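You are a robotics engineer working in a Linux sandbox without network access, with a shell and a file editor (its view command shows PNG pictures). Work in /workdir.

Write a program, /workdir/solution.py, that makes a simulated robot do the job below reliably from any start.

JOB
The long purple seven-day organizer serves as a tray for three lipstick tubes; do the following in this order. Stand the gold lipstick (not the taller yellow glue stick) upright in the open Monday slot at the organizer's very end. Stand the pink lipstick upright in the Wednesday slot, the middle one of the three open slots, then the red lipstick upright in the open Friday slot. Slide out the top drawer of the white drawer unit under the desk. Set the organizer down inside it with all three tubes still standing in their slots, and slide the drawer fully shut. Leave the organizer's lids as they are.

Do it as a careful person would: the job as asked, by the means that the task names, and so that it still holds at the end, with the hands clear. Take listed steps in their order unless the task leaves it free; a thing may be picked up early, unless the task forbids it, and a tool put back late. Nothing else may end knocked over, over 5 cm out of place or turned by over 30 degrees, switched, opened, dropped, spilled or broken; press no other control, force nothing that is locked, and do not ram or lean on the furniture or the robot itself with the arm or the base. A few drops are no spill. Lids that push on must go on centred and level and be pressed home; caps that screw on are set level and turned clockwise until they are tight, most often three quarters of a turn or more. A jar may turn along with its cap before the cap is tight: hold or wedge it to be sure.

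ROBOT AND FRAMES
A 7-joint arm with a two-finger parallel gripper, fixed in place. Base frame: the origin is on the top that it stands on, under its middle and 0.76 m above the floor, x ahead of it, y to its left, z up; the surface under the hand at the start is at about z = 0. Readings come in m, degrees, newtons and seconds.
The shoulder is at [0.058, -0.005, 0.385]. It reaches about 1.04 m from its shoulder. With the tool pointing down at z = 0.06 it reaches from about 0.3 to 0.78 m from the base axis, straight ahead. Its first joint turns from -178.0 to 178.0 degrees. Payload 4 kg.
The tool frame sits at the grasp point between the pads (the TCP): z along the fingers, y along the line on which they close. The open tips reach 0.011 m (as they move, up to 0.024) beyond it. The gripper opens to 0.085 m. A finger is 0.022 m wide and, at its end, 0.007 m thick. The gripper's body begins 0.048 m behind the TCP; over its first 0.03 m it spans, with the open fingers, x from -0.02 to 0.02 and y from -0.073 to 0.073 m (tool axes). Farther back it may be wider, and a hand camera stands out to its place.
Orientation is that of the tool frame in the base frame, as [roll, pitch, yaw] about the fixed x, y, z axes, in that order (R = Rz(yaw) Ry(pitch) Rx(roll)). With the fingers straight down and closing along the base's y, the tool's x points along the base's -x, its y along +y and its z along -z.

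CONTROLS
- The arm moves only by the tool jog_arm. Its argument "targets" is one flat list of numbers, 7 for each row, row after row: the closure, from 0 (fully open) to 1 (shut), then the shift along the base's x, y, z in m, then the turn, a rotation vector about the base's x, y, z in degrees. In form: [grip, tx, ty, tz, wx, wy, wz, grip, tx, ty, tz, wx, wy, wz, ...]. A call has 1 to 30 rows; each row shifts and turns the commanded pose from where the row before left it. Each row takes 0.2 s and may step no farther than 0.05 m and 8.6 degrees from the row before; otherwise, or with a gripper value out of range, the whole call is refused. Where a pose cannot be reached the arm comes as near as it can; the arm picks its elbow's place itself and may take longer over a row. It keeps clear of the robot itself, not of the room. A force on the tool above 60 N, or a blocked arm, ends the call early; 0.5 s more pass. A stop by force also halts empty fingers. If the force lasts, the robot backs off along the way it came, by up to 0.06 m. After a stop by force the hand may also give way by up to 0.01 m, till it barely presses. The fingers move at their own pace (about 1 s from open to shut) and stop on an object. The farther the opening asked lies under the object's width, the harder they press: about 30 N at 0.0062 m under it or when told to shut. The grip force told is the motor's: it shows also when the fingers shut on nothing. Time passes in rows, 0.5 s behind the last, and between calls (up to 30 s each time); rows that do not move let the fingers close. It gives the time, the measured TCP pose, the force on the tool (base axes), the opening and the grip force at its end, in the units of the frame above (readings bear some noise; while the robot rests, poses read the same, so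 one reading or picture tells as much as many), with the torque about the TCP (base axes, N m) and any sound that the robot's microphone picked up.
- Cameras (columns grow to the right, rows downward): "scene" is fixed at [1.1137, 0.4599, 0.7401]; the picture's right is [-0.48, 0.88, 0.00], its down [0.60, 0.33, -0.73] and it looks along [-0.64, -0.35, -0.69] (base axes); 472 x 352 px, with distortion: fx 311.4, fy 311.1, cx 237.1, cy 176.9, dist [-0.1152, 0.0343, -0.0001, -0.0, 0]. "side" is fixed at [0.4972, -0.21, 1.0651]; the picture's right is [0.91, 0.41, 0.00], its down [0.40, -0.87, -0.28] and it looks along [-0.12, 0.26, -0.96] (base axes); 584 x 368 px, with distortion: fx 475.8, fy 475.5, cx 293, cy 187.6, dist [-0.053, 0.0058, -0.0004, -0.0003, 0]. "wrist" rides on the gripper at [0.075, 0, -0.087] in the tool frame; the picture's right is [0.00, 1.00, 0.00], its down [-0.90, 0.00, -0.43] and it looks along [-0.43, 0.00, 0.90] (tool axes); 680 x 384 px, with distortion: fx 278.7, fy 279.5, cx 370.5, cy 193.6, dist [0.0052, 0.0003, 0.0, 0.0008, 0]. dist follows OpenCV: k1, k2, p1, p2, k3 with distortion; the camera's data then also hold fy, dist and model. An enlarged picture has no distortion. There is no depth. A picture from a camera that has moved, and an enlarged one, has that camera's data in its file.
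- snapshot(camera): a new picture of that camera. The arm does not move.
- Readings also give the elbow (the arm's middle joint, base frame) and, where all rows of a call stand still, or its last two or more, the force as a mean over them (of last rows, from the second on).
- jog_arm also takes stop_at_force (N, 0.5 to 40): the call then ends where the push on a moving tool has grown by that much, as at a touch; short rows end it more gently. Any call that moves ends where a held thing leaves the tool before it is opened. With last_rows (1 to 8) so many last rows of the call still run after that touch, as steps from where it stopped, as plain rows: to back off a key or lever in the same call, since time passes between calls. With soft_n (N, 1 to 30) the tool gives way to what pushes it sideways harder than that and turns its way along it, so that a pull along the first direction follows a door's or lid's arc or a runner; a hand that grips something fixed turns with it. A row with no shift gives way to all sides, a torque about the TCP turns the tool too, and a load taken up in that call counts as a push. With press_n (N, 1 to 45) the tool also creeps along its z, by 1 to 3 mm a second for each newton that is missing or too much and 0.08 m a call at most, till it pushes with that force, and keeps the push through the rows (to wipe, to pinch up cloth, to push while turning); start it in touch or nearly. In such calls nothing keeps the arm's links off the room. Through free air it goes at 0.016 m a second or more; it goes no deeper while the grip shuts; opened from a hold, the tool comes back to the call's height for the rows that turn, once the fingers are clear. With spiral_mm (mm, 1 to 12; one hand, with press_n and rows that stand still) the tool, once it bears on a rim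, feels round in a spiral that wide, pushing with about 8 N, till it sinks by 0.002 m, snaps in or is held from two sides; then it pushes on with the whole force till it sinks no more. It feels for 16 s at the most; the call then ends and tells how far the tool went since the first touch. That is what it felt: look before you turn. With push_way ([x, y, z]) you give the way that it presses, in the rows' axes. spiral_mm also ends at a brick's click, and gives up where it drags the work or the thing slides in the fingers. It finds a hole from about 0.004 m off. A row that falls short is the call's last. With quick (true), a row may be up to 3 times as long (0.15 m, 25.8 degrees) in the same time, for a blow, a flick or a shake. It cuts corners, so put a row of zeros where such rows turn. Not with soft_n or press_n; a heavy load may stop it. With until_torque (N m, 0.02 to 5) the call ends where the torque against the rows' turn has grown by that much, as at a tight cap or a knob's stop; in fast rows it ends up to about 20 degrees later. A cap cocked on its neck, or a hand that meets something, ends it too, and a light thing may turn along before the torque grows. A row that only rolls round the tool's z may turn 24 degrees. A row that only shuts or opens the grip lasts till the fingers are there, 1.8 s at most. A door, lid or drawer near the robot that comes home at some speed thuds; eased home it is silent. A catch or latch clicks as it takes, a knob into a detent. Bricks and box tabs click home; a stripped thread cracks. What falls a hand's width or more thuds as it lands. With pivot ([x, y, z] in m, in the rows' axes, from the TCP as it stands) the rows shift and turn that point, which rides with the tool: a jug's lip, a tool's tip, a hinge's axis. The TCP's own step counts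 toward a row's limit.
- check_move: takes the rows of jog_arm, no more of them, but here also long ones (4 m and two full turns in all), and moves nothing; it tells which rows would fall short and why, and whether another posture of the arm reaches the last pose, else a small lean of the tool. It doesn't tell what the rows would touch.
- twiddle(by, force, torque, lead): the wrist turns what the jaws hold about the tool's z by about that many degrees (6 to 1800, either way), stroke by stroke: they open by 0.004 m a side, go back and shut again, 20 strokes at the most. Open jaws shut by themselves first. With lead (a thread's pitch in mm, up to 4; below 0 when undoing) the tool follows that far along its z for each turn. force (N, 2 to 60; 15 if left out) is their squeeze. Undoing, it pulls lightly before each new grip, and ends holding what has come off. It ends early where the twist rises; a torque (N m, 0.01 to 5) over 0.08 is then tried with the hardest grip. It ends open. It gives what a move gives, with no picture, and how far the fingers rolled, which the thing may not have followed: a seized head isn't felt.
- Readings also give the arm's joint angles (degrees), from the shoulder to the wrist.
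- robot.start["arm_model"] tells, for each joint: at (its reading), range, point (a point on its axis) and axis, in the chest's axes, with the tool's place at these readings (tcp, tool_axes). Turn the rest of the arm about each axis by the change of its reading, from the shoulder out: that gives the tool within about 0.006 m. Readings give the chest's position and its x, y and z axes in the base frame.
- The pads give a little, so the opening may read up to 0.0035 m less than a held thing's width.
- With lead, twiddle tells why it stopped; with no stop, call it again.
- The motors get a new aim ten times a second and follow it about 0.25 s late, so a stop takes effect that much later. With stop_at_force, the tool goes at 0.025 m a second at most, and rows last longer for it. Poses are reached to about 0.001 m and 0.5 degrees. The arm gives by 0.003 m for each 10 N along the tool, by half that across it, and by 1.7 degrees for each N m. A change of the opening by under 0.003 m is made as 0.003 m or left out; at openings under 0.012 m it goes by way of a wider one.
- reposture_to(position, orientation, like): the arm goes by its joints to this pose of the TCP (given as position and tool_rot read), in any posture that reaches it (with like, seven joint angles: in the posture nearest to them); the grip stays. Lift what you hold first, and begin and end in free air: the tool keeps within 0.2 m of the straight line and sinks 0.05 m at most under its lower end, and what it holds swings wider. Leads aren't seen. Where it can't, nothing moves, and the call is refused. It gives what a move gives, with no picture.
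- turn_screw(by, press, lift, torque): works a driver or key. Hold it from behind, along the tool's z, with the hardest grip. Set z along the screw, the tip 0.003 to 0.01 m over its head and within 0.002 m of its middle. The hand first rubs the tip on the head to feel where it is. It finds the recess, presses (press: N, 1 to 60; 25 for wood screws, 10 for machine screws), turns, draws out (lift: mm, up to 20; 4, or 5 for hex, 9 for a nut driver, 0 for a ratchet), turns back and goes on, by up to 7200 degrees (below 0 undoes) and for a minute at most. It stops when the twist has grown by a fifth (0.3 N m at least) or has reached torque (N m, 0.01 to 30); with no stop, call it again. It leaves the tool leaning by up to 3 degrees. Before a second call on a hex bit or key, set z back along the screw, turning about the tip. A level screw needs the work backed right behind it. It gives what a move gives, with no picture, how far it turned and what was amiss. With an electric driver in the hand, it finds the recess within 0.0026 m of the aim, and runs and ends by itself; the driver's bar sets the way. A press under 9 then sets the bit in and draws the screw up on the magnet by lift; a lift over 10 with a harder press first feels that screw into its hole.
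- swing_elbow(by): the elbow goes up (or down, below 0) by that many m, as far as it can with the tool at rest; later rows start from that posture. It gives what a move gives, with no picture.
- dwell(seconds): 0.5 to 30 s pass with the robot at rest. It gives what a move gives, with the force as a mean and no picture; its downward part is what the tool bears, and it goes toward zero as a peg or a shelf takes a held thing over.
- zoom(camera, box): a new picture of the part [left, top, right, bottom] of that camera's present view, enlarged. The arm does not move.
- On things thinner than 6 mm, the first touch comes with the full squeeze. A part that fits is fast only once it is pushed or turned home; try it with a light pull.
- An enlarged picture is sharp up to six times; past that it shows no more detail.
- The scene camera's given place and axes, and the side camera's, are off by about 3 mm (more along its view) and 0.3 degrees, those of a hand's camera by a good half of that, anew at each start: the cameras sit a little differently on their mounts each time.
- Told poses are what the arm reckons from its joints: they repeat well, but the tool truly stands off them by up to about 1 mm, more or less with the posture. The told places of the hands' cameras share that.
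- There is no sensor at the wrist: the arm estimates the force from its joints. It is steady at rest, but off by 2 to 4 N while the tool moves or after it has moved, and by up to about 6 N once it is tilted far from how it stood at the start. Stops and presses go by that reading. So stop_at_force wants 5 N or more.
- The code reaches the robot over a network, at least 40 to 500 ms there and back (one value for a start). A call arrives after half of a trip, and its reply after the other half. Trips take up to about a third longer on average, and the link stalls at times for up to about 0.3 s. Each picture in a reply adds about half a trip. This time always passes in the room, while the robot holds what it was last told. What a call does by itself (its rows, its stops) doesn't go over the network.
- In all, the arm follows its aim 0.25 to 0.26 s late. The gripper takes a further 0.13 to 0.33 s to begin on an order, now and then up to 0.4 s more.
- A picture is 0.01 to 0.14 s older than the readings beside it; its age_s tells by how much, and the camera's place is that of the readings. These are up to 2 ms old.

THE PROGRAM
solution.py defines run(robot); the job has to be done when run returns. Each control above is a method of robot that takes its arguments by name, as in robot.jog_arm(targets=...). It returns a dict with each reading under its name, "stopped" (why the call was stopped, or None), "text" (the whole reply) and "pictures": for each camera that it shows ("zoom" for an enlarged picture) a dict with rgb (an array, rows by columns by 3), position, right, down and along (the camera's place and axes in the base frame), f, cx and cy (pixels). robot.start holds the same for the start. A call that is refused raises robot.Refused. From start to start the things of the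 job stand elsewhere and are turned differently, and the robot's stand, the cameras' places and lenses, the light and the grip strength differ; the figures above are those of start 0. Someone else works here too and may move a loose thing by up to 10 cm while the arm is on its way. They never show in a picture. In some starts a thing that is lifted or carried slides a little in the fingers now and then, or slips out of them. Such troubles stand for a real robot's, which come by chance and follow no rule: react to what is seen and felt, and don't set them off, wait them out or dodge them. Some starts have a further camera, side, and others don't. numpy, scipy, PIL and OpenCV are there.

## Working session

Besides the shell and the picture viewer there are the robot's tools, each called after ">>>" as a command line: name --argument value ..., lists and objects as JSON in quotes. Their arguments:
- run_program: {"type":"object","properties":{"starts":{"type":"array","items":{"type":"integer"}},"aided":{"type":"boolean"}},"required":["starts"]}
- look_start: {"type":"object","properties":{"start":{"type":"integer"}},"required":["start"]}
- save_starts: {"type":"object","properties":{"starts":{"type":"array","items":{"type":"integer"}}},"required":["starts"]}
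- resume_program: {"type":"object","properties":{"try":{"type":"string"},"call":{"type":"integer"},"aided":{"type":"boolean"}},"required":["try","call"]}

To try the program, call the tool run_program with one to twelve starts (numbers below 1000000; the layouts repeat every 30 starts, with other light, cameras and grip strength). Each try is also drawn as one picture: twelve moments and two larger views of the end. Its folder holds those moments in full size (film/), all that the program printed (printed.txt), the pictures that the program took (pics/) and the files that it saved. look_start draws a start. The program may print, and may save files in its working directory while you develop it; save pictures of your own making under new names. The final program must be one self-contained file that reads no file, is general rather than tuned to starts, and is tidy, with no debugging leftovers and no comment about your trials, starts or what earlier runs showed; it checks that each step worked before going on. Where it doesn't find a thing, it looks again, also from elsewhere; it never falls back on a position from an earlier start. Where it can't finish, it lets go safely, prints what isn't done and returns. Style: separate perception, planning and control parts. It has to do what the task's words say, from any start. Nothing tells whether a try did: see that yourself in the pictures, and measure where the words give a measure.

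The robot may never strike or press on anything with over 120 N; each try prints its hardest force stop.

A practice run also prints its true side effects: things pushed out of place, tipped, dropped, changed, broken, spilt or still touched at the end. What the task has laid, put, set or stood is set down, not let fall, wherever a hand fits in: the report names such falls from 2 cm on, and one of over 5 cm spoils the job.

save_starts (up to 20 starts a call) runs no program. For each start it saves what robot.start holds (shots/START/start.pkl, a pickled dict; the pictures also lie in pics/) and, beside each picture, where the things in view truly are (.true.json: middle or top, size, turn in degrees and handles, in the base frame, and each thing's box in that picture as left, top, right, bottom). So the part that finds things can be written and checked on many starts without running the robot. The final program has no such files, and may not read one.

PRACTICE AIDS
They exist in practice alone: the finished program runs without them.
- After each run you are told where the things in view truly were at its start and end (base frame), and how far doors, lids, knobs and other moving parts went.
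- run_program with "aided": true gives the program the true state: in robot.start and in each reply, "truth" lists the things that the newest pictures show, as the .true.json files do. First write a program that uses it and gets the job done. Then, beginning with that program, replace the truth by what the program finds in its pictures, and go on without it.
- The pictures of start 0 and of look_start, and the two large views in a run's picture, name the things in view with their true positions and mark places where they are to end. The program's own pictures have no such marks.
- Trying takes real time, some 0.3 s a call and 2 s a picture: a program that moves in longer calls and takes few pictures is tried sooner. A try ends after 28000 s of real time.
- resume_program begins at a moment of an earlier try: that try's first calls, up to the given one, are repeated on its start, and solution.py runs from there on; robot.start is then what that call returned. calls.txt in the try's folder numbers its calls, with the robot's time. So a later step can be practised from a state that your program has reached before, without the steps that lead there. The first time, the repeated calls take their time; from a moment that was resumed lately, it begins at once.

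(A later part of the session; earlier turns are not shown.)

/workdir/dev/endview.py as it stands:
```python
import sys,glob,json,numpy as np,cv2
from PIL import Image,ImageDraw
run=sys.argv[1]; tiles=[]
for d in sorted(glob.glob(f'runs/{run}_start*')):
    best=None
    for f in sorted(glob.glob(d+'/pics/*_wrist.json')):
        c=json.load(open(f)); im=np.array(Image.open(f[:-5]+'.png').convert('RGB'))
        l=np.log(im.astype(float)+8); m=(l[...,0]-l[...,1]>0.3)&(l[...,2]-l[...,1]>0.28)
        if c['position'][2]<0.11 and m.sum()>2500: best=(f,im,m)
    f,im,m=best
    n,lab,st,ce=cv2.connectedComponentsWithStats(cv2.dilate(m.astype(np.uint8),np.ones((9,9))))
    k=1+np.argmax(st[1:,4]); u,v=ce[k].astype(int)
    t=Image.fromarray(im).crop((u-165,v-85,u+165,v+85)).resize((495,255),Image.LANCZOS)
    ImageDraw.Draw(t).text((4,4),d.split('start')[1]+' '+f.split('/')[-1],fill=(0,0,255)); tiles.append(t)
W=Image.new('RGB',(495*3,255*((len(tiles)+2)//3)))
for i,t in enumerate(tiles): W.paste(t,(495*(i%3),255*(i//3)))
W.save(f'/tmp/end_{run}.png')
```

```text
truly, at the start (base frame, m): lipstick middle [0.39, -0.05, 0.033], turned 0.0 degrees; pill organizer Monday cell top [0.436, -0.003, 0.004], turned 15.0 degrees; lipstick middle [0.55, -0.06, 0.033], turned 0.0 degrees; pill organizer Wednesday cell top [0.496, 0.012, 0.004], turned 15.0 degrees; lipstick middle [0.37, 0.04, 0.033], turned 0.0 degrees; pill organizer Friday cell top [0.556, 0.028, 0.004], turned 15.0 degrees; desk top drawer middle [0.665, -0.13, -0.171], slid to 0.0 (shut 0.0, open 0.447); pill organizer middle [0.526, 0.02, 0.01], turned 15.0 degrees; lipstick cap middle [0.37, 0.04, 0.052], turned 0.0 degrees; pill organizer wednesday lid middle [0.487, 0.045, 0.039], turned to 125.0 degrees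 (shut 0.0, open 125.0); pill organizer friday lid middle [0.547, 0.061, 0.039], turned to 125.0 degrees (shut 0.0, open 125.0); pill organizer monday lid middle [0.427, 0.029, 0.039], turned to 125.0 degrees (shut 0.0, open 125.0); pill organizer thursday lid middle [0.527, 0.017, 0.022], turned to -0.0 degrees (shut 0.0, open 125.0); pill organizer tuesday lid middle [0.467, 0.001, 0.022], turned to -0.0 degrees (shut 0.0, open 125.0); pill organizer saturday lid middle [0.587, 0.033, 0.022], turned to -0.0 degrees (shut 0.0, open 125.0); pill organizer sunday lid middle [0.617, 0.041, 0.022], turned to -0.0 degrees (shut 0.0, open 125.0)
truly, at the end (base frame, m): desk top drawer middle [0.665, -0.13, -0.171], slid to -0.0 (shut 0.0, open 0.447); pill organizer middle [0.563, -0.032, -0.196], turned 0.0 degrees; pill organizer wednesday lid middle [0.532, 0.002, -0.167], turned to 125.0 degrees (shut 0.0, open 125.0); pill organizer monday lid middle [0.47, 0.002, -0.167], turned to 125.0 degrees (shut 0.0, open 125.0); pill organizer friday lid middle [0.594, 0.003, -0.167], turned to 125.0 degrees (shut 0.0, open 125.0); lipstick cap middle [0.533, -0.031, -0.151], turned -89.0 degrees; lipstick cap middle [0.471, -0.032, -0.151], turned -89.0 degrees; lipstick cap middle [0.598, -0.031, -0.151], turned -89.0 degrees; eraser middle [0.77, 0.01, 0.006], turned -150.0 degrees; crumpled paper middle [0.819, 0.076, 0.023], turned 40.0 degrees; pill organizer tuesday lid middle [0.501, -0.035, -0.184], turned to -0.0 degrees (shut 0.0, open 125.0); pill organizer thursday lid middle [0.563, -0.035, -0.184], turned to -0.0 degrees (shut 0.0, open 125.0); pill organizer saturday lid middle [0.625, -0.034, -0.184], turned to -0.0 degrees (shut 0.0, open 125.0); pill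 organizer sunday lid middle [0.656, -0.034, -0.184], turned to -0.0 degrees (shut 0.0, open 125.0); blank coaster middle [0.62, -0.14, 0.003], turned 0.0 degrees; seal embosser lever middle [0.48, -0.168, 0.046], turned to -0.0 degrees (shut 0.0, open 7.0)
truly, parts that move: desk top drawer slides from 0 (shut) to 447 (open) mm: 0 at the start, 0 to 300.6 on the way, -0 at the end; pill organizer wednesday lid turns from 0 (shut) to 125 (open) degrees: 125 at the start, 125 to 125 on the way, 125 at the end; pill organizer friday lid turns from 0 (shut) to 125 (open) degrees: 125 at the start, 125 to 125 on the way, 125 at the end; pill organizer monday lid turns from 0 (shut) to 125 (open) degrees: 125 at the start, 125 to 125 on the way, 125 at the end; pill organizer thursday lid turns from 0 (shut) to 125 (open) degrees: -0 at the start, -0 to -0 on the way, -0 at the end; pill organizer tuesday lid turns from 0 (shut) to 125 (open) degrees: -0 at the start, -0 to -0 on the way, -0 at the end; pill organizer saturday lid turns from 0 (shut) to 125 (open) degrees: -0 at the start, -0 to -0 on the way, -0 at the end; pill organizer sunday lid turns from 0 (shut) to 125 (open) degrees: -0 at the start, -0 to -0 on the way, -0 at the end
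The job is done.

start 1827: the program ran to its end; ended at 360 s after 203 calls; force stops 0; side effects: none; picture: runs/067_start1827/film.png
truly, at the start (base frame, m): lipstick middle [0.44, -0.05, 0.033], turned 0.0 degrees; pill organizer Monday cell top [0.637, 0.047, 0.004], turned 156.0 degrees; lipstick middle [0.6, -0.06, 0.033], turned 0.0 degrees; pill organizer Wednesday cell top [0.58, 0.072, 0.004], turned 156.0 degrees; lipstick middle [0.42, 0.04, 0.033], turned 0.0 degrees; pill organizer Friday cell top [0.524, 0.098, 0.004], turned 156.0 degrees; desk top drawer middle [0.715, -0.13, -0.171], slid to 0.0 (shut 0.0, open 0.447); pill organizer middle [0.552, 0.085, 0.01], turned 156.0 degrees; lipstick cap middle [0.42, 0.04, 0.052], turned 0.0 degrees; pill organizer sunday lid middle [0.468, 0.126, 0.022], turned to -0.0 degrees (shut 0.0, open 125.0); pill organizer saturday lid middle [0.497, 0.113, 0.022], turned to -0.0 degrees (shut 0.0, open 125.0); pill organizer friday lid middle [0.51, 0.067, 0.039], turned to 125.0 degrees (shut 0.0, open 125.0); pill organizer thursday lid middle [0.553, 0.088, 0.022], turned to -0.0 degrees (shut 0.0, open 125.0); pill organizer wednesday lid middle [0.566, 0.041, 0.039], turned to 125.0 degrees (shut 0.0, open 125.0); lipstick cap middle [0.44, -0.05, 0.052], turned 0.0 degrees; pill organizer tuesday lid middle [0.61, 0.062, 0.022], turned to -0.0 degrees (shut 0.0, open 125.0)
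truly, at the end (base frame, m): lipstick middle [0.707, -0.03, -0.169], turned 84.0 degrees; lipstick middle [0.645, -0.03, -0.169], turned 84.0 degrees; lipstick middle [0.583, -0.031, -0.169], turned 84.0 degrees; desk top drawer middle [0.715, -0.13, -0.171], slid to -0.0 (shut 0.0, open 0.447); pill organizer middle [0.614, -0.03, -0.196], turned 180.0 degrees; lipstick cap middle [0.583, -0.031, -0.151], turned 84.0 degrees; lipstick cap middle [0.645, -0.03, -0.151], turned 84.0 degrees; eraser middle [0.82, 0.01, 0.006], turned -150.0 degrees; pill organizer saturday lid middle [0.552, -0.027, -0.184], turned to -0.0 degrees (shut 0.0, open 125.0); crumpled paper middle [0.869, 0.076, 0.023], turned 40.0 degrees; pill organizer thursday lid middle [0.614, -0.027, -0.184], turned to -0.0 degrees (shut 0.0, open 125.0); pill organizer sunday lid middle [0.521, -0.027, -0.184], turned to -0.0 degrees (shut 0.0, open 125.0); lipstick cap middle [0.707, -0.03, -0.151], turned 84.0 degrees; pill organizer tuesday lid middle [0.676, -0.027, -0.184], turned to -0.0 degrees (shut 0.0, open 125.0); pill organizer friday lid middle [0.583, -0.064, -0.167], turned to 125.0 degrees (shut 0.0, open 125.0); pill organizer wednesday lid middle [0.645, -0.064, -0.167], turned to 125.0 degrees (shut 0.0, open 125.0)
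truly, parts that move: desk top drawer slides from 0 (shut) to 447 (open) mm: 0 at the start, 0 to 300.6 on the way, -0 at the end; pill organizer sunday lid turns from 0 (shut) to 125 (open) degrees: -0 at the start, -0 to -0 on the way, -0 at the end; pill organizer saturday lid turns from 0 (shut) to 125 (open) degrees: -0 at the start, -0 to -0 on the way, -0 at the end; pill organizer friday lid turns from 0 (shut) to 125 (open) degrees: 125 at the start, 125 to 125 on the way, 125 at the end; pill organizer thursday lid turns from 0 (shut) to 125 (open) degrees: -0 at the start, -0 to -0 on the way, -0 at the end; pill organizer wednesday lid turns from 0 (shut) to 125 (open) degrees: 125 at the start, 125 to 125 on the way, 125 at the end; pill organizer tuesday lid turns from 0 (shut) to 125 (open) degrees: -0 at the start, -0 to -0 on the way, -0 at the end; badge press lever turns from 0 (shut) to 21 (open) degrees: -0 at the start, -0 to -0 on the way, -0 at the end
The job is done.

start 1829: the program ran to its end; ended at 351 s after 206 calls; force stops 0; side effects: none; picture: runs/067_start1829/film.png
truly, at the start (base frame, m): lipstick middle [0.44, -0.05, 0.033], turned 0.0 degrees; pill organizer Monday cell top [0.574, -0.007, 0.004], turned 14.0 degrees; lipstick middle [0.6, -0.06, 0.033], turned 0.0 degrees; pill organizer Wednesday cell top [0.634, 0.008, 0.004], turned 14.0 degrees; lipstick middle [0.42, 0.04, 0.033], turned 0.0 degrees; pill organizer Friday cell top [0.694, 0.024, 0.004], turned 14.0 degrees; desk top drawer middle [0.715, -0.13, -0.171], slid to 0.0 (shut 0.0, open 0.447); pill organizer middle [0.664, 0.016, 0.01], turned 14.0 degrees; seal embosser lever middle [0.53, -0.168, 0.046], turned to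 -0.0 degrees (shut 0.0, open 7.0); lipstick cap middle [0.6, -0.06, 0.052], turned 0.0 degrees; badge press lever middle [0.38, -0.207, 0.117], turned to -0.0 degrees (shut 0.0, open 21.0); lipstick cap middle [0.44, -0.05, 0.052], turned 0.0 degrees; pill organizer monday lid middle [0.565, 0.026, 0.039], turned to 125.0 degrees (shut 0.0, open 125.0); seal embosser middle [0.53, -0.19, 0.02], turned 180.0 degrees; pill organizer tuesday lid middle [0.605, -0.002, 0.022], turned to -0.0 degrees (shut 0.0, open 125.0); lipstick cap middle [0.42, 0.04, 0.052], turned 0.0 degrees
truly, at the end (base frame, m): lipstick middle [0.525, -0.033, -0.169], turned -88.0 degrees; desk top drawer middle [0.715, -0.13, -0.171], slid to 0.0 (shut 0.0, open 0.447); pill organizer middle [0.616, -0.032, -0.196], turned 1.0 degrees; pill organizer wednesday lid middle [0.585, 0.002, -0.167], turned to 125.0 degrees (shut 0.0, open 125.0); pill organizer monday lid middle [0.523, 0.001, -0.167], turned to 125.0 degrees (shut 0.0, open 125.0); pill organizer friday lid middle [0.647, 0.002, -0.167], turned to 125.0 degrees (shut 0.0, open 125.0); lipstick cap middle [0.586, -0.031, -0.151], turned -59.0 degrees; lipstick cap middle [0.525, -0.033, -0.151], turned -88.0 degrees; lipstick cap middle [0.647, -0.03, -0.151], turned -89.0 degrees; eraser middle [0.82, 0.01, 0.006], turned -150.0 degrees; crumpled paper middle [0.869, 0.076, 0.023], turned 40.0 degrees; pill organizer tuesday lid middle [0.554, -0.035, -0.184], turned to -0.0 degrees (shut 0.0, open 125.0); pill organizer thursday lid middle [0.616, -0.035, -0.184], turned to 0.0 degrees (shut 0.0, open 125.0); pill organizer saturday lid middle [0.678, -0.034, -0.184], turned to -0.0 degrees (shut 0.0, open 125.0); pill organizer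 sunday lid middle [0.709, -0.034, -0.184], turned to -0.0 degrees (shut 0.0, open 125.0); blank coaster middle [0.67, -0.14, 0.003], turned 0.0 degrees
truly, parts that move: desk top drawer slides from 0 (shut) to 447 (open) mm: 0 at the start, 0 to 300.5 on the way, 0 at the end; seal embosser lever turns from 0 (shut) to 7 (open) degrees: -0 at the start, -0 to -0 on the way, -0 at the end; badge press lever turns from 0 (shut) to 21 (open) degrees: -0 at the start, -0 to -0 on the way, -0 at the end; pill organizer monday lid turns from 0 (shut) to 125 (open) degrees: 125 at the start, 125 to 125 on the way, 125 at the end; pill organizer tuesday lid turns from 0 (shut) to 125 (open) degrees: -0 at the start, -0 to -0 on the way, -0 at the end; pill organizer wednesday lid turns from 0 (shut) to 125 (open) degrees: 125 at the start, 125 to 125 on the way, 125 at the end; pill organizer friday lid turns from 0 (shut) to 125 (open) degrees: 125 at the start, 125 to 125 on the way, 125 at the end; pill organizer thursday lid turns from 0 (shut) to 125 (open) degrees: -0 at the start, -0 to 0.1 on the way, 0 at the end
The job is done.

start 1814: the program ran to its end; ended at 382 s after 207 calls; force stops 0; side effects: none; picture: runs/067_start1814/film.png
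truly, at the start (base frame, m): lipstick middle [0.44, -0.05, 0.033], turned 0.0 degrees; pill organizer Monday cell top [0.574, 0.099, 0.004], turned -20.0 degrees; lipstick middle [0.6, -0.06, 0.033], turned 0.0 degrees; pill organizer Wednesday cell top [0.633, 0.078, 0.004], turned -20.0 degrees; lipstick middle [0.42, 0.04, 0.033], turned 0.0 degrees; pill organizer Friday cell top [0.691, 0.058, 0.004], turned -20.0 degrees; desk top drawer middle [0.715, -0.13, -0.171], slid to 0.0 (shut 0.0, open 0.447); pill organizer middle [0.662, 0.068, 0.01], turned -20.0 degrees; badge press lever middle [0.38, -0.207, 0.117], turned to -0.0 degrees (shut 0.0, open 21.0); badge press middle [0.38, -0.25, 0.07], turned 180.0 degrees; seal embosser lever middle [0.53, -0.168, 0.046], turned to -0.0 degrees (shut 0.0, open 7.0); jewelry cleaner lid middle [0.359, -0.48, 0.094], turned to -0.0 degrees (shut 0.0, open 105.0); seal embosser middle [0.53, -0.19, 0.02], turned 180.0 degrees; heat press start button middle [0.575, -0.338, 0.017], slid to -0.0 (shut 0.0, open 0.002); silver ring middle [0.42, -0.365, 0.004], turned -180.0 degrees; jewelry cleaner start button middle [0.325, -0.406, 0.042], slid to -0.0 (shut 0.0, open 0.002)
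truly, at the end (base frame, m): desk top drawer middle [0.715, -0.13, -0.171], slid to 0.0 (shut 0.0, open 0.447); pill organizer middle [0.616, -0.031, -0.196], turned 1.0 degrees; pill organizer wednesday lid middle [0.584, 0.003, -0.167], turned to 125.0 degrees (shut 0.0, open 125.0); pill organizer monday lid middle [0.522, 0.002, -0.167], turned to 125.0 degrees (shut 0.0, open 125.0); pill organizer friday lid middle [0.646, 0.003, -0.167], turned to 125.0 degrees (shut 0.0, open 125.0); lipstick cap middle [0.586, -0.031, -0.151], turned -55.0 degrees; lipstick cap middle [0.526, -0.031, -0.151], turned 95.0 degrees; lipstick cap middle [0.648, -0.031, -0.151], turned -55.0 degrees; eraser middle [0.82, 0.01, 0.006], turned -150.0 degrees; crumpled paper middle [0.869, 0.076, 0.023], turned 40.0 degrees; pill organizer tuesday lid middle [0.554, -0.035, -0.184], turned to -0.0 degrees (shut 0.0, open 125.0); pill organizer thursday lid middle [0.616, -0.034, -0.184], turned to -0.0 degrees (shut 0.0, open 125.0); pill organizer saturday lid middle [0.678, -0.033, -0.184], turned to -0.0 degrees (shut 0.0, open 125.0); pill organizer sunday lid middle [0.709, -0.033, -0.184], turned to -0.0 degrees (shut 0.0, open 125.0); blank coaster middle [0.67, -0.14, 0.003], turned 0.0 degrees; seal embosser lever middle [0.53, -0.168, 0.046], turned to -0.0 degrees (shut 0.0, open 7.0)
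truly, parts that move: desk top drawer slides from 0 (shut) to 447 (open) mm: 0 at the start, 0 to 300.5 on the way, 0 at the end; badge press lever turns from 0 (shut) to 21 (open) degrees: -0 at the start, -0 to -0 on the way, -0 at the end; seal embosser lever turns from 0 (shut) to 7 (open) degrees: -0 at the start, -0 to -0 on the way, -0 at the end; jewelry cleaner lid turns from 0 (shut) to 105 (open) degrees: -0 at the start, -0 to -0 on the way, -0 at the end; heat press start button slides from 0 (shut) to 2 (open) mm: -0 at the start, -0 to -0 on the way, -0 at the end; jewelry cleaner start button slides from 0 (shut) to 2 (open) mm: -0 at the start, -0 to -0 on the way, -0 at the end; pill organizer monday lid turns from 0 (shut) to 125 (open) degrees: 125 at the start, 125 to 125 on the way, 125 at the end; pill organizer wednesday lid turns from 0 (shut) to 125 (open) degrees: 125 at the start, 125 to 125 on the way, 125 at the end
The job is done.

start 1817: the program ran to its end; ended at 412 s after 205 calls; force stops 0; side effects: none; picture: runs/067_start1817/film.png
truly, at the start (base frame, m): lipstick middle [0.347, 0.276, 0.033], turned 45.0 degrees; pill organizer Monday cell top [0.294, 0.41, 0.004], turned 53.0 degrees; lipstick middle [0.467, 0.382, 0.033], turned 45.0 degrees; pill organizer Wednesday cell top [0.331, 0.46, 0.004], turned 53.0 degrees; lipstick middle [0.269, 0.325, 0.033], turned 45.0 degrees; pill organizer Friday cell top [0.369, 0.509, 0.004], turned 53.0 degrees; desk top drawer middle [0.598, 0.413, -0.171], slid to 0.0 (shut 0.0, open 0.447); pill organizer middle [0.35, 0.484, 0.01], turned 53.0 degrees; pill organizer monday lid middle [0.267, 0.431, 0.039], turned to 125.0 degrees (shut 0.0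, open 125.0); lipstick cap middle [0.269, 0.325, 0.052], turned 45.0 degrees; pill organizer wednesday lid middle [0.304, 0.48, 0.039], turned to 125.0 degrees (shut 0.0, open 125.0); pill organizer tuesday lid middle [0.315, 0.433, 0.022], turned to -0.0 degrees (shut 0.0, open 125.0); pill organizer friday lid middle [0.342, 0.53, 0.039], turned to 125.0 degrees (shut 0.0, open 125.0)
truly, at the end (base frame, m): desk top drawer middle [0.598, 0.413, -0.171], slid to 0.0 (shut 0.0, open 0.447); pill organizer middle [0.458, 0.413, -0.196], turned 45.0 degrees; pill organizer wednesday lid middle [0.412, 0.415, -0.167], turned to 125.0 degrees (shut 0.0, open 125.0); pill organizer monday lid middle [0.369, 0.371, -0.167], turned to 125.0 degrees (shut 0.0, open 125.0); pill organizer friday lid middle [0.456, 0.459, -0.167], turned to 125.0 degrees (shut 0.0, open 125.0); lipstick cap middle [0.436, 0.392, -0.151], turned -37.0 degrees; lipstick cap middle [0.392, 0.349, -0.151], turned 128.0 degrees; lipstick cap middle [0.48, 0.436, -0.151], turned -38.0 degrees; eraser middle [0.573, 0.587, 0.006], turned -105.0 degrees; crumpled paper middle [0.561, 0.668, 0.023], turned 85.0 degrees; pill organizer tuesday lid middle [0.417, 0.367, -0.184], turned to -0.0 degrees (shut 0.0, open 125.0); pill organizer thursday lid middle [0.46, 0.411, -0.184], turned to -0.0 degrees (shut 0.0, open 125.0); pill organizer saturday lid middle [0.504, 0.455, -0.184], turned to -0.0 degrees (shut 0.0, open 125.0); pill organizer sunday lid middle [0.526, 0.477, -0.184], turned to -0.0 degrees (shut 0.0, open 125.0); blank coaster middle [0.573, 0.375, 0.003], turned 45.0 degrees; seal embosser lever middle [0.494, 0.256, 0.046], turned to -0.0 degrees (shut 0.0, open 7.0)
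truly, parts that move: desk top drawer slides from 0 (shut) to 447 (open) mm: 0 at the start, 0 to 300.4 on the way, 0 at the end; pill organizer monday lid turns from 0 (shut) to 125 (open) degrees: 125 at the start, 125 to 125 on the way, 125 at the end; pill organizer wednesday lid turns from 0 (shut) to 125 (open) degrees: 125 at the start, 125 to 125 on the way, 125 at the end; pill organizer tuesday lid turns from 0 (shut) to 125 (open) degrees: -0 at the start, -0 to -0 on the way, -0 at the end; pill organizer friday lid turns from 0 (shut) to 125 (open) degrees: 125 at the start, 125 to 125 on the way, 125 at the end; pill organizer thursday lid turns from 0 (shut) to 125 (open) degrees: -0 at the start, -0 to -0 on the way, -0 at the end; pill organizer saturday lid turns from 0 (shut) to 125 (open) degrees: -0 at the start, -0 to -0 on the way, -0 at the end; badge press lever turns from 0 (shut) to 21 (open) degrees: -0 at the start, -0 to -0 on the way, -0 at the end
The job is done.

start 1821: the program ran to its end; ended at 382 s after 204 calls; force stops 0; side effects: none; picture: runs/067_start1821/film.png
truly, at the start (base frame, m): lipstick middle [0.311, 0.24, 0.033], turned 45.0 degrees; pill organizer Monday cell top [0.484, 0.487, 0.004], turned -168.0 degrees; lipstick middle [0.431, 0.346, 0.033], turned 45.0 degrees; pill organizer Wednesday cell top [0.424, 0.473, 0.004], turned -168.0 degrees; lipstick middle [0.233, 0.29, 0.033], turned 45.0 degrees; pill organizer Friday cell top [0.363, 0.46, 0.004], turned -168.0 degrees; desk top drawer middle [0.563, 0.378, -0.171], slid to 0.0 (shut 0.0, open 0.447); pill organizer middle [0.393, 0.467, 0.01], turned -168.0 degrees; lipstick cap middle [0.431, 0.346, 0.052], turned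 45.0 degrees; seal embosser lever middle [0.459, 0.22, 0.046], turned to -0.0 degrees (shut 0.0, open 7.0); badge press lever middle [0.38, 0.087, 0.117], turned to -0.0 degrees (shut 0.0, open 21.0); lipstick cap middle [0.311, 0.24, 0.052], turned 45.0 degrees; seal embosser middle [0.474, 0.205, 0.02], turned -135.0 degrees; pill organizer friday lid middle [0.37, 0.427, 0.039], turned to 125.0 degrees (shut 0.0, open 125.0); lipstick cap middle [0.233, 0.29, 0.052], turned 45.0 degrees; pill organizer wednesday lid middle [0.431, 0.44, 0.039], turned to 125.0 degrees (shut 0.0, open 125.0)
truly, at the end (base frame, m): lipstick middle [0.486, 0.442, -0.169], turned 78.0 degrees; lipstick middle [0.443, 0.399, -0.169], turned 138.0 degrees; desk top drawer middle [0.563, 0.378, -0.171], slid to -0.0 (shut 0.0, open 0.447); pill organizer middle [0.421, 0.376, -0.196], turned -135.0 degrees; lipstick cap middle [0.401, 0.355, -0.151], turned 138.0 degrees; lipstick cap middle [0.443, 0.399, -0.151], turned 138.0 degrees; eraser middle [0.538, 0.551, 0.006], turned -105.0 degrees; pill organizer saturday lid middle [0.376, 0.334, -0.184], turned to -0.0 degrees (shut 0.0, open 125.0); crumpled paper middle [0.525, 0.633, 0.023], turned 85.0 degrees; pill organizer thursday lid middle [0.419, 0.379, -0.184], turned to 0.0 degrees (shut 0.0, open 125.0); pill organizer sunday lid middle [0.354, 0.312, -0.184], turned to -0.0 degrees (shut 0.0, open 125.0); lipstick cap middle [0.486, 0.442, -0.151], turned 78.0 degrees; pill organizer tuesday lid middle [0.463, 0.423, -0.184], turned to -0.0 degrees (shut 0.0, open 125.0); pill organizer friday lid middle [0.424, 0.33, -0.167], turned to 125.0 degrees (shut 0.0, open 125.0); pill organizer wednesday lid middle [0.467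, 0.375, -0.167], turned to 125.0 degrees (shut 0.0, open 125.0); pill organizer monday lid middle [0.511, 0.419, -0.167], turned to 125.0 degrees (shut 0.0, open 125.0)
truly, parts that move: desk top drawer slides from 0 (shut) to 447 (open) mm: 0 at the start, 0 to 300.4 on the way, -0 at the end; seal embosser lever turns from 0 (shut) to 7 (open) degrees: -0 at the start, -0 to -0 on the way, -0 at the end; badge press lever turns from 0 (shut) to 21 (open) degrees: -0 at the start, -0 to -0 on the way, -0 at the end; pill organizer friday lid turns from 0 (shut) to 125 (open) degrees: 125 at the start, 125 to 125 on the way, 125 at the end; pill organizer wednesday lid turns from 0 (shut) to 125 (open) degrees: 125 at the start, 125 to 125 on the way, 125 at the end; pill organizer sunday lid turns from 0 (shut) to 125 (open) degrees: -0 at the start, -0 to -0 on the way, -0 at the end; pill organizer saturday lid turns from 0 (shut) to 125 (open) degrees: -0 at the start, -0 to -0 on the way, -0 at the end; pill organizer thursday lid turns from 0 (shut) to 125 (open) degrees: -0 at the start, -0 to 0.1 on the way, 0 at the end
The job is done.

start 1806: the program ran to its end; ended at 418 s after 204 calls; force stops 0; side effects: none; picture: runs/067_start1806/film.png
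truly, at the start (base frame, m): lipstick middle [0.49, -0.05, 0.033], turned 0.0 degrees; pill organizer Monday cell top [0.763, 0.122, 0.004], turned -108.0 degrees; lipstick middle [0.65, -0.06, 0.033], turned 0.0 degrees; pill organizer Wednesday cell top [0.744, 0.063, 0.004], turned -108.0 degrees; lipstick middle [0.47, 0.04, 0.033], turned 0.0 degrees; pill organizer Friday cell top [0.726, 0.003, 0.004], turned -108.0 degrees; desk top drawer middle [0.765, -0.13, -0.171], slid to 0.0 (shut 0.0, open 0.447); pill organizer middle [0.735, 0.033, 0.01], turned -108.0 degrees; lipstick cap middle [0.47, 0.04, 0.052], turned 0.0 degrees
truly, at the end (base frame, m): lipstick middle [0.696, -0.032, -0.169], turned -88.0 degrees; desk top drawer middle [0.765, -0.13, -0.171], slid to 0.0 (shut 0.0, open 0.447); pill organizer middle [0.665, -0.031, -0.196], turned 180.0 degrees; lipstick cap middle [0.633, -0.033, -0.151], turned -117.0 degrees; lipstick cap middle [0.696, -0.032, -0.151], turned -88.0 degrees; eraser middle [0.87, 0.01, 0.006], turned -150.0 degrees; pill organizer saturday lid middle [0.603, -0.028, -0.184], turned to -0.0 degrees (shut 0.0, open 125.0); crumpled paper middle [0.919, 0.076, 0.023], turned 40.0 degrees; pill organizer thursday lid middle [0.665, -0.028, -0.184], turned to 0.0 degrees (shut 0.0, open 125.0); pill organizer sunday lid middle [0.572, -0.028, -0.184], turned to -0.0 degrees (shut 0.0, open 125.0); lipstick cap middle [0.757, -0.031, -0.151], turned -147.0 degrees; pill organizer tuesday lid middle [0.727, -0.028, -0.184], turned to -0.0 degrees (shut 0.0, open 125.0); pill organizer friday lid middle [0.634, -0.065, -0.167], turned to 125.0 degrees (shut 0.0, open 125.0); pill organizer wednesday lid middle [0.696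, -0.065, -0.167], turned to 125.0 degrees (shut 0.0, open 125.0); pill organizer monday lid middle [0.758, -0.066, -0.167], turned to 125.0 degrees (shut 0.0, open 125.0); blank coaster middle [0.72, -0.14, 0.003], turned 0.0 degrees
truly, parts that move: desk top drawer slides from 0 (shut) to 447 (open) mm: 0 at the start, 0 to 299.6 on the way, 0 at the end; pill organizer tuesday lid turns from 0 (shut) to 125 (open) degrees: -0 at the start, -0 to -0 on the way, -0 at the end; pill organizer wednesday lid turns from 0 (shut) to 125 (open) degrees: 125 at the start, 125 to 125 on the way, 125 at the end; pill organizer thursday lid turns from 0 (shut) to 125 (open) degrees: -0 at the start, -0 to 0.1 on the way, 0 at the end; pill organizer monday lid turns from 0 (shut) to 125 (open) degrees: 125 at the start, 125 to 125 on the way, 125 at the end; pill organizer friday lid turns from 0 (shut) to 125 (open) degrees: 125 at the start, 125 to 125 on the way, 125 at the end; seal embosser lever turns from 0 (shut) to 7 (open) degrees: -0 at the start, -0 to -0 on the way, -0 at the end; badge press lever turns from 0 (shut) to 21 (open) degrees: -0 at the start, -0 to -0 on the way, -0 at the end
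The job is done.

start 1812: the program ran to its end; ended at 385 s after 205 calls; force stops 0; side effects: none; picture: runs/067_start1812/film.png
truly, at the start (base frame, m): lipstick middle [0.39, -0.05, 0.033], turned 0.0 degrees; pill organizer Monday cell top [0.535, 0.102, 0.004], turned -28.0 degrees; lipstick middle [0.55, -0.06, 0.033], turned 0.0 degrees; pill organizer Wednesday cell top [0.59, 0.073, 0.004], turned -28.0 degrees; lipstick middle [0.37, 0.04, 0.033], turned 0.0 degrees; pill organizer Friday cell top [0.644, 0.045, 0.004], turned -28.0 degrees; desk top drawer middle [0.665, -0.13, -0.171], slid to 0.0 (shut 0.0, open 0.447); pill organizer middle [0.617, 0.059, 0.01], turned -28.0 degrees; lipstick cap middle [0.55, -0.06, 0.052], turned 0.0 degrees; seal embosser lever middle [0.48, -0.168, 0.046], turned to -0.0 degrees (shut 0.0, open 7.0); lipstick cap middle [0.39, -0.05, 0.052], turned 0.0 degrees; badge press lever middle [0.33, -0.207, 0.117], turned to -0.0 degrees (shut 0.0, open 21.0); pill organizer thursday lid middle [0.616, 0.056, 0.022], turned to -0.0 degrees (shut 0.0, open 125.0); lipstick cap middle [0.37, 0.04, 0.052], turned 0.0 degrees; pill organizer wednesday lid middle [0.605, 0.104, 0.039], turned to 125.0 degrees (shut 0.0, open 125.0); pill organizer tuesday lid middle [0.561, 0.085, 0.022], turned to -0.0 degrees (shut 0.0, open 125.0)
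truly, at the end (base frame, m): desk top drawer middle [0.665, -0.13, -0.171], slid to 0.0 (shut 0.0, open 0.447); pill organizer middle [0.566, -0.031, -0.196], turned 0.0 degrees; pill organizer wednesday lid middle [0.535, 0.003, -0.167], turned to 125.0 degrees (shut 0.0, open 125.0); pill organizer monday lid middle [0.473, 0.002, -0.167], turned to 125.0 degrees (shut 0.0, open 125.0); pill organizer friday lid middle [0.597, 0.003, -0.167], turned to 125.0 degrees (shut 0.0, open 125.0); lipstick cap middle [0.535, -0.03, -0.151], turned 103.0 degrees; lipstick cap middle [0.474, -0.03, -0.151], turned 118.0 degrees; lipstick cap middle [0.598, -0.031, -0.151], turned 88.0 degrees; eraser middle [0.77, 0.01, 0.006], turned -150.0 degrees; crumpled paper middle [0.819, 0.076, 0.023], turned 40.0 degrees; pill organizer tuesday lid middle [0.504, -0.035, -0.184], turned to -0.0 degrees (shut 0.0, open 125.0); pill organizer thursday lid middle [0.566, -0.034, -0.184], turned to -0.0 degrees (shut 0.0, open 125.0); pill organizer saturday lid middle [0.628, -0.034, -0.184], turned to -0.0 degrees (shut 0.0, open 125.0); pill organizer sunday lid middle [0.659, -0.034, -0.184], turned to -0.0 degrees (shut 0.0, open 125.0); blank coaster middle [0.62, -0.14, 0.003], turned 0.0 degrees; seal embosser lever middle [0.48, -0.168, 0.046], turned to -0.0 degrees (shut 0.0, open 7.0)
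truly, parts that move: desk top drawer slides from 0 (shut) to 447 (open) mm: 0 at the start, 0 to 299.3 on the way, 0 at the end; seal embosser lever turns from 0 (shut) to 7 (open) degrees: -0 at the start, -0 to -0 on the way, -0 at the end; badge press lever turns from 0 (shut) to 21 (open) degrees: -0 at the start, -0 to -0 on the way, -0 at the end; pill organizer thursday lid turns from 0 (shut) to 125 (open) degrees: -0 at the start, -0 to -0 on the way, -0 at the end; pill organizer wednesday lid turns from 0 (shut) to 125 (open) degrees: 125 at the start, 125 to 125 on the way, 125 at the end; pill organizer tuesday lid turns from 0 (shut) to 125 (open) degrees: -0 at the start, -0 to -0 on the way, -0 at the end; pill organizer monday lid turns from 0 (shut) to 125 (open) degrees: 125 at the start, 125 to 125 on the way, 125 at the end; pill organizer friday lid turns from 0 (shut) to 125 (open) degrees: 125 at the start, 125 to 125 on the way, 125 at the end
The job is done.

start 1800: the program ran to its end; ended at 355 s after 205 calls; force stops 0; side effects: none; picture: runs/067_start1800/film.png
truly, at the start (base frame, m): lipstick middle [0.39, -0.05, 0.033], turned 0.0 degrees; pill organizer Monday cell top [0.525, 0.034, 0.004], turned 24.0 degrees; lipstick middle [0.55, -0.06, 0.033], turned 0.0 degrees; pill organizer Wednesday cell top [0.582, 0.059, 0.004], turned 24.0 degrees; lipstick middle [0.37, 0.04, 0.033], turned 0.0 degrees; pill organizer Friday cell top [0.638, 0.085, 0.004], turned 24.0 degrees; desk top drawer middle [0.665, -0.13, -0.171], slid to 0.0 (shut 0.0, open 0.447); pill organizer middle [0.61, 0.072, 0.01], turned 24.0 degrees; pill organizer wednesday lid middle [0.568, 0.09, 0.039], turned to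 125.0 degrees (shut 0.0, open 125.0); pill organizer monday lid middle [0.511, 0.065, 0.039], turned to 125.0 degrees (shut 0.0, open 125.0); pill organizer friday lid middle [0.624, 0.116, 0.039], turned to 125.0 degrees (shut 0.0, open 125.0); lipstick cap middle [0.37, 0.04, 0.052], turned 0.0 degrees; pill organizer tuesday lid middle [0.555, 0.044, 0.022], turned to -0.0 degrees (shut 0.0, open 125.0); pill organizer thursday lid middle [0.611, 0.069, 0.022], turned to -0.0 degrees (shut 0.0, open 125.0); pill organizer saturday lid middle [0.668, 0.095, 0.022], turned to -0.0 degrees (shut 0.0, open 125.0)
truly, at the end (base frame, m): desk top drawer middle [0.665, -0.13, -0.171], slid to 0.0 (shut 0.0, open 0.447); pill organizer middle [0.564, -0.032, -0.196], turned 0.0 degrees; pill organizer wednesday lid middle [0.533, 0.002, -0.167], turned to 125.0 degrees (shut 0.0, open 125.0); pill organizer monday lid middle [0.471, 0.002, -0.167], turned to 125.0 degrees (shut 0.0, open 125.0); pill organizer friday lid middle [0.595, 0.002, -0.167], turned to 125.0 degrees (shut 0.0, open 125.0); lipstick cap middle [0.53, -0.034, -0.151], turned -84.0 degrees; lipstick cap middle [0.47, -0.034, -0.151], turned -84.0 degrees; lipstick cap middle [0.595, -0.031, -0.151], turned -84.0 degrees; eraser middle [0.77, 0.01, 0.006], turned -150.0 degrees; crumpled paper middle [0.819, 0.076, 0.023], turned 40.0 degrees; pill organizer tuesday lid middle [0.502, -0.035, -0.184], turned to -0.0 degrees (shut 0.0, open 125.0); pill organizer thursday lid middle [0.564, -0.035, -0.184], turned to -0.0 degrees (shut 0.0, open 125.0); pill organizer saturday lid middle [0.626, -0.035, -0.184], turned to -0.0 degrees (shut 0.0, open 125.0); pill organizer sunday lid middle [0.657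, -0.035, -0.184], turned to -0.0 degrees (shut 0.0, open 125.0); blank coaster middle [0.62, -0.14, 0.003], turned 0.0 degrees; seal embosser lever middle [0.48, -0.168, 0.046], turned to -0.0 degrees (shut 0.0, open 7.0)
truly, parts that move: desk top drawer slides from 0 (shut) to 447 (open) mm: 0 at the start, 0 to 300.3 on the way, 0 at the end; pill organizer wednesday lid turns from 0 (shut) to 125 (open) degrees: 125 at the start, 125 to 125 on the way, 125 at the end; pill organizer monday lid turns from 0 (shut) to 125 (open) degrees: 125 at the start, 125 to 125 on the way, 125 at the end; pill organizer friday lid turns from 0 (shut) to 125 (open) degrees: 125 at the start, 125 to 125 on the way, 125 at the end; pill organizer tuesday lid turns from 0 (shut) to 125 (open) degrees: -0 at the start, -0 to -0 on the way, -0 at the end; pill organizer thursday lid turns from 0 (shut) to 125 (open) degrees: -0 at the start, -0 to -0 on the way, -0 at the end; pill organizer saturday lid turns from 0 (shut) to 125 (open) degrees: -0 at the start, -0 to -0 on the way, -0 at the end; seal embosser lever turns from 0 (shut) to 7 (open) degrees: -0 at the start, -0 to -0 on the way, -0 at the end
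The job is done.
```

```bash
cd /workdir && sed -i 's/^    f,im,m=best/    if best is None: continue\n    f,im,m=best/' dev/endview.py && python3 dev/endview.py 067 && python3 dev/endview.py 063; md5sum solution.py old/solution_067.py
```

```text
ff965b09da68d6672c06b6af184a4015  solution.py
ff965b09da68d6672c06b6af184a4015  old/solution_067.py
```

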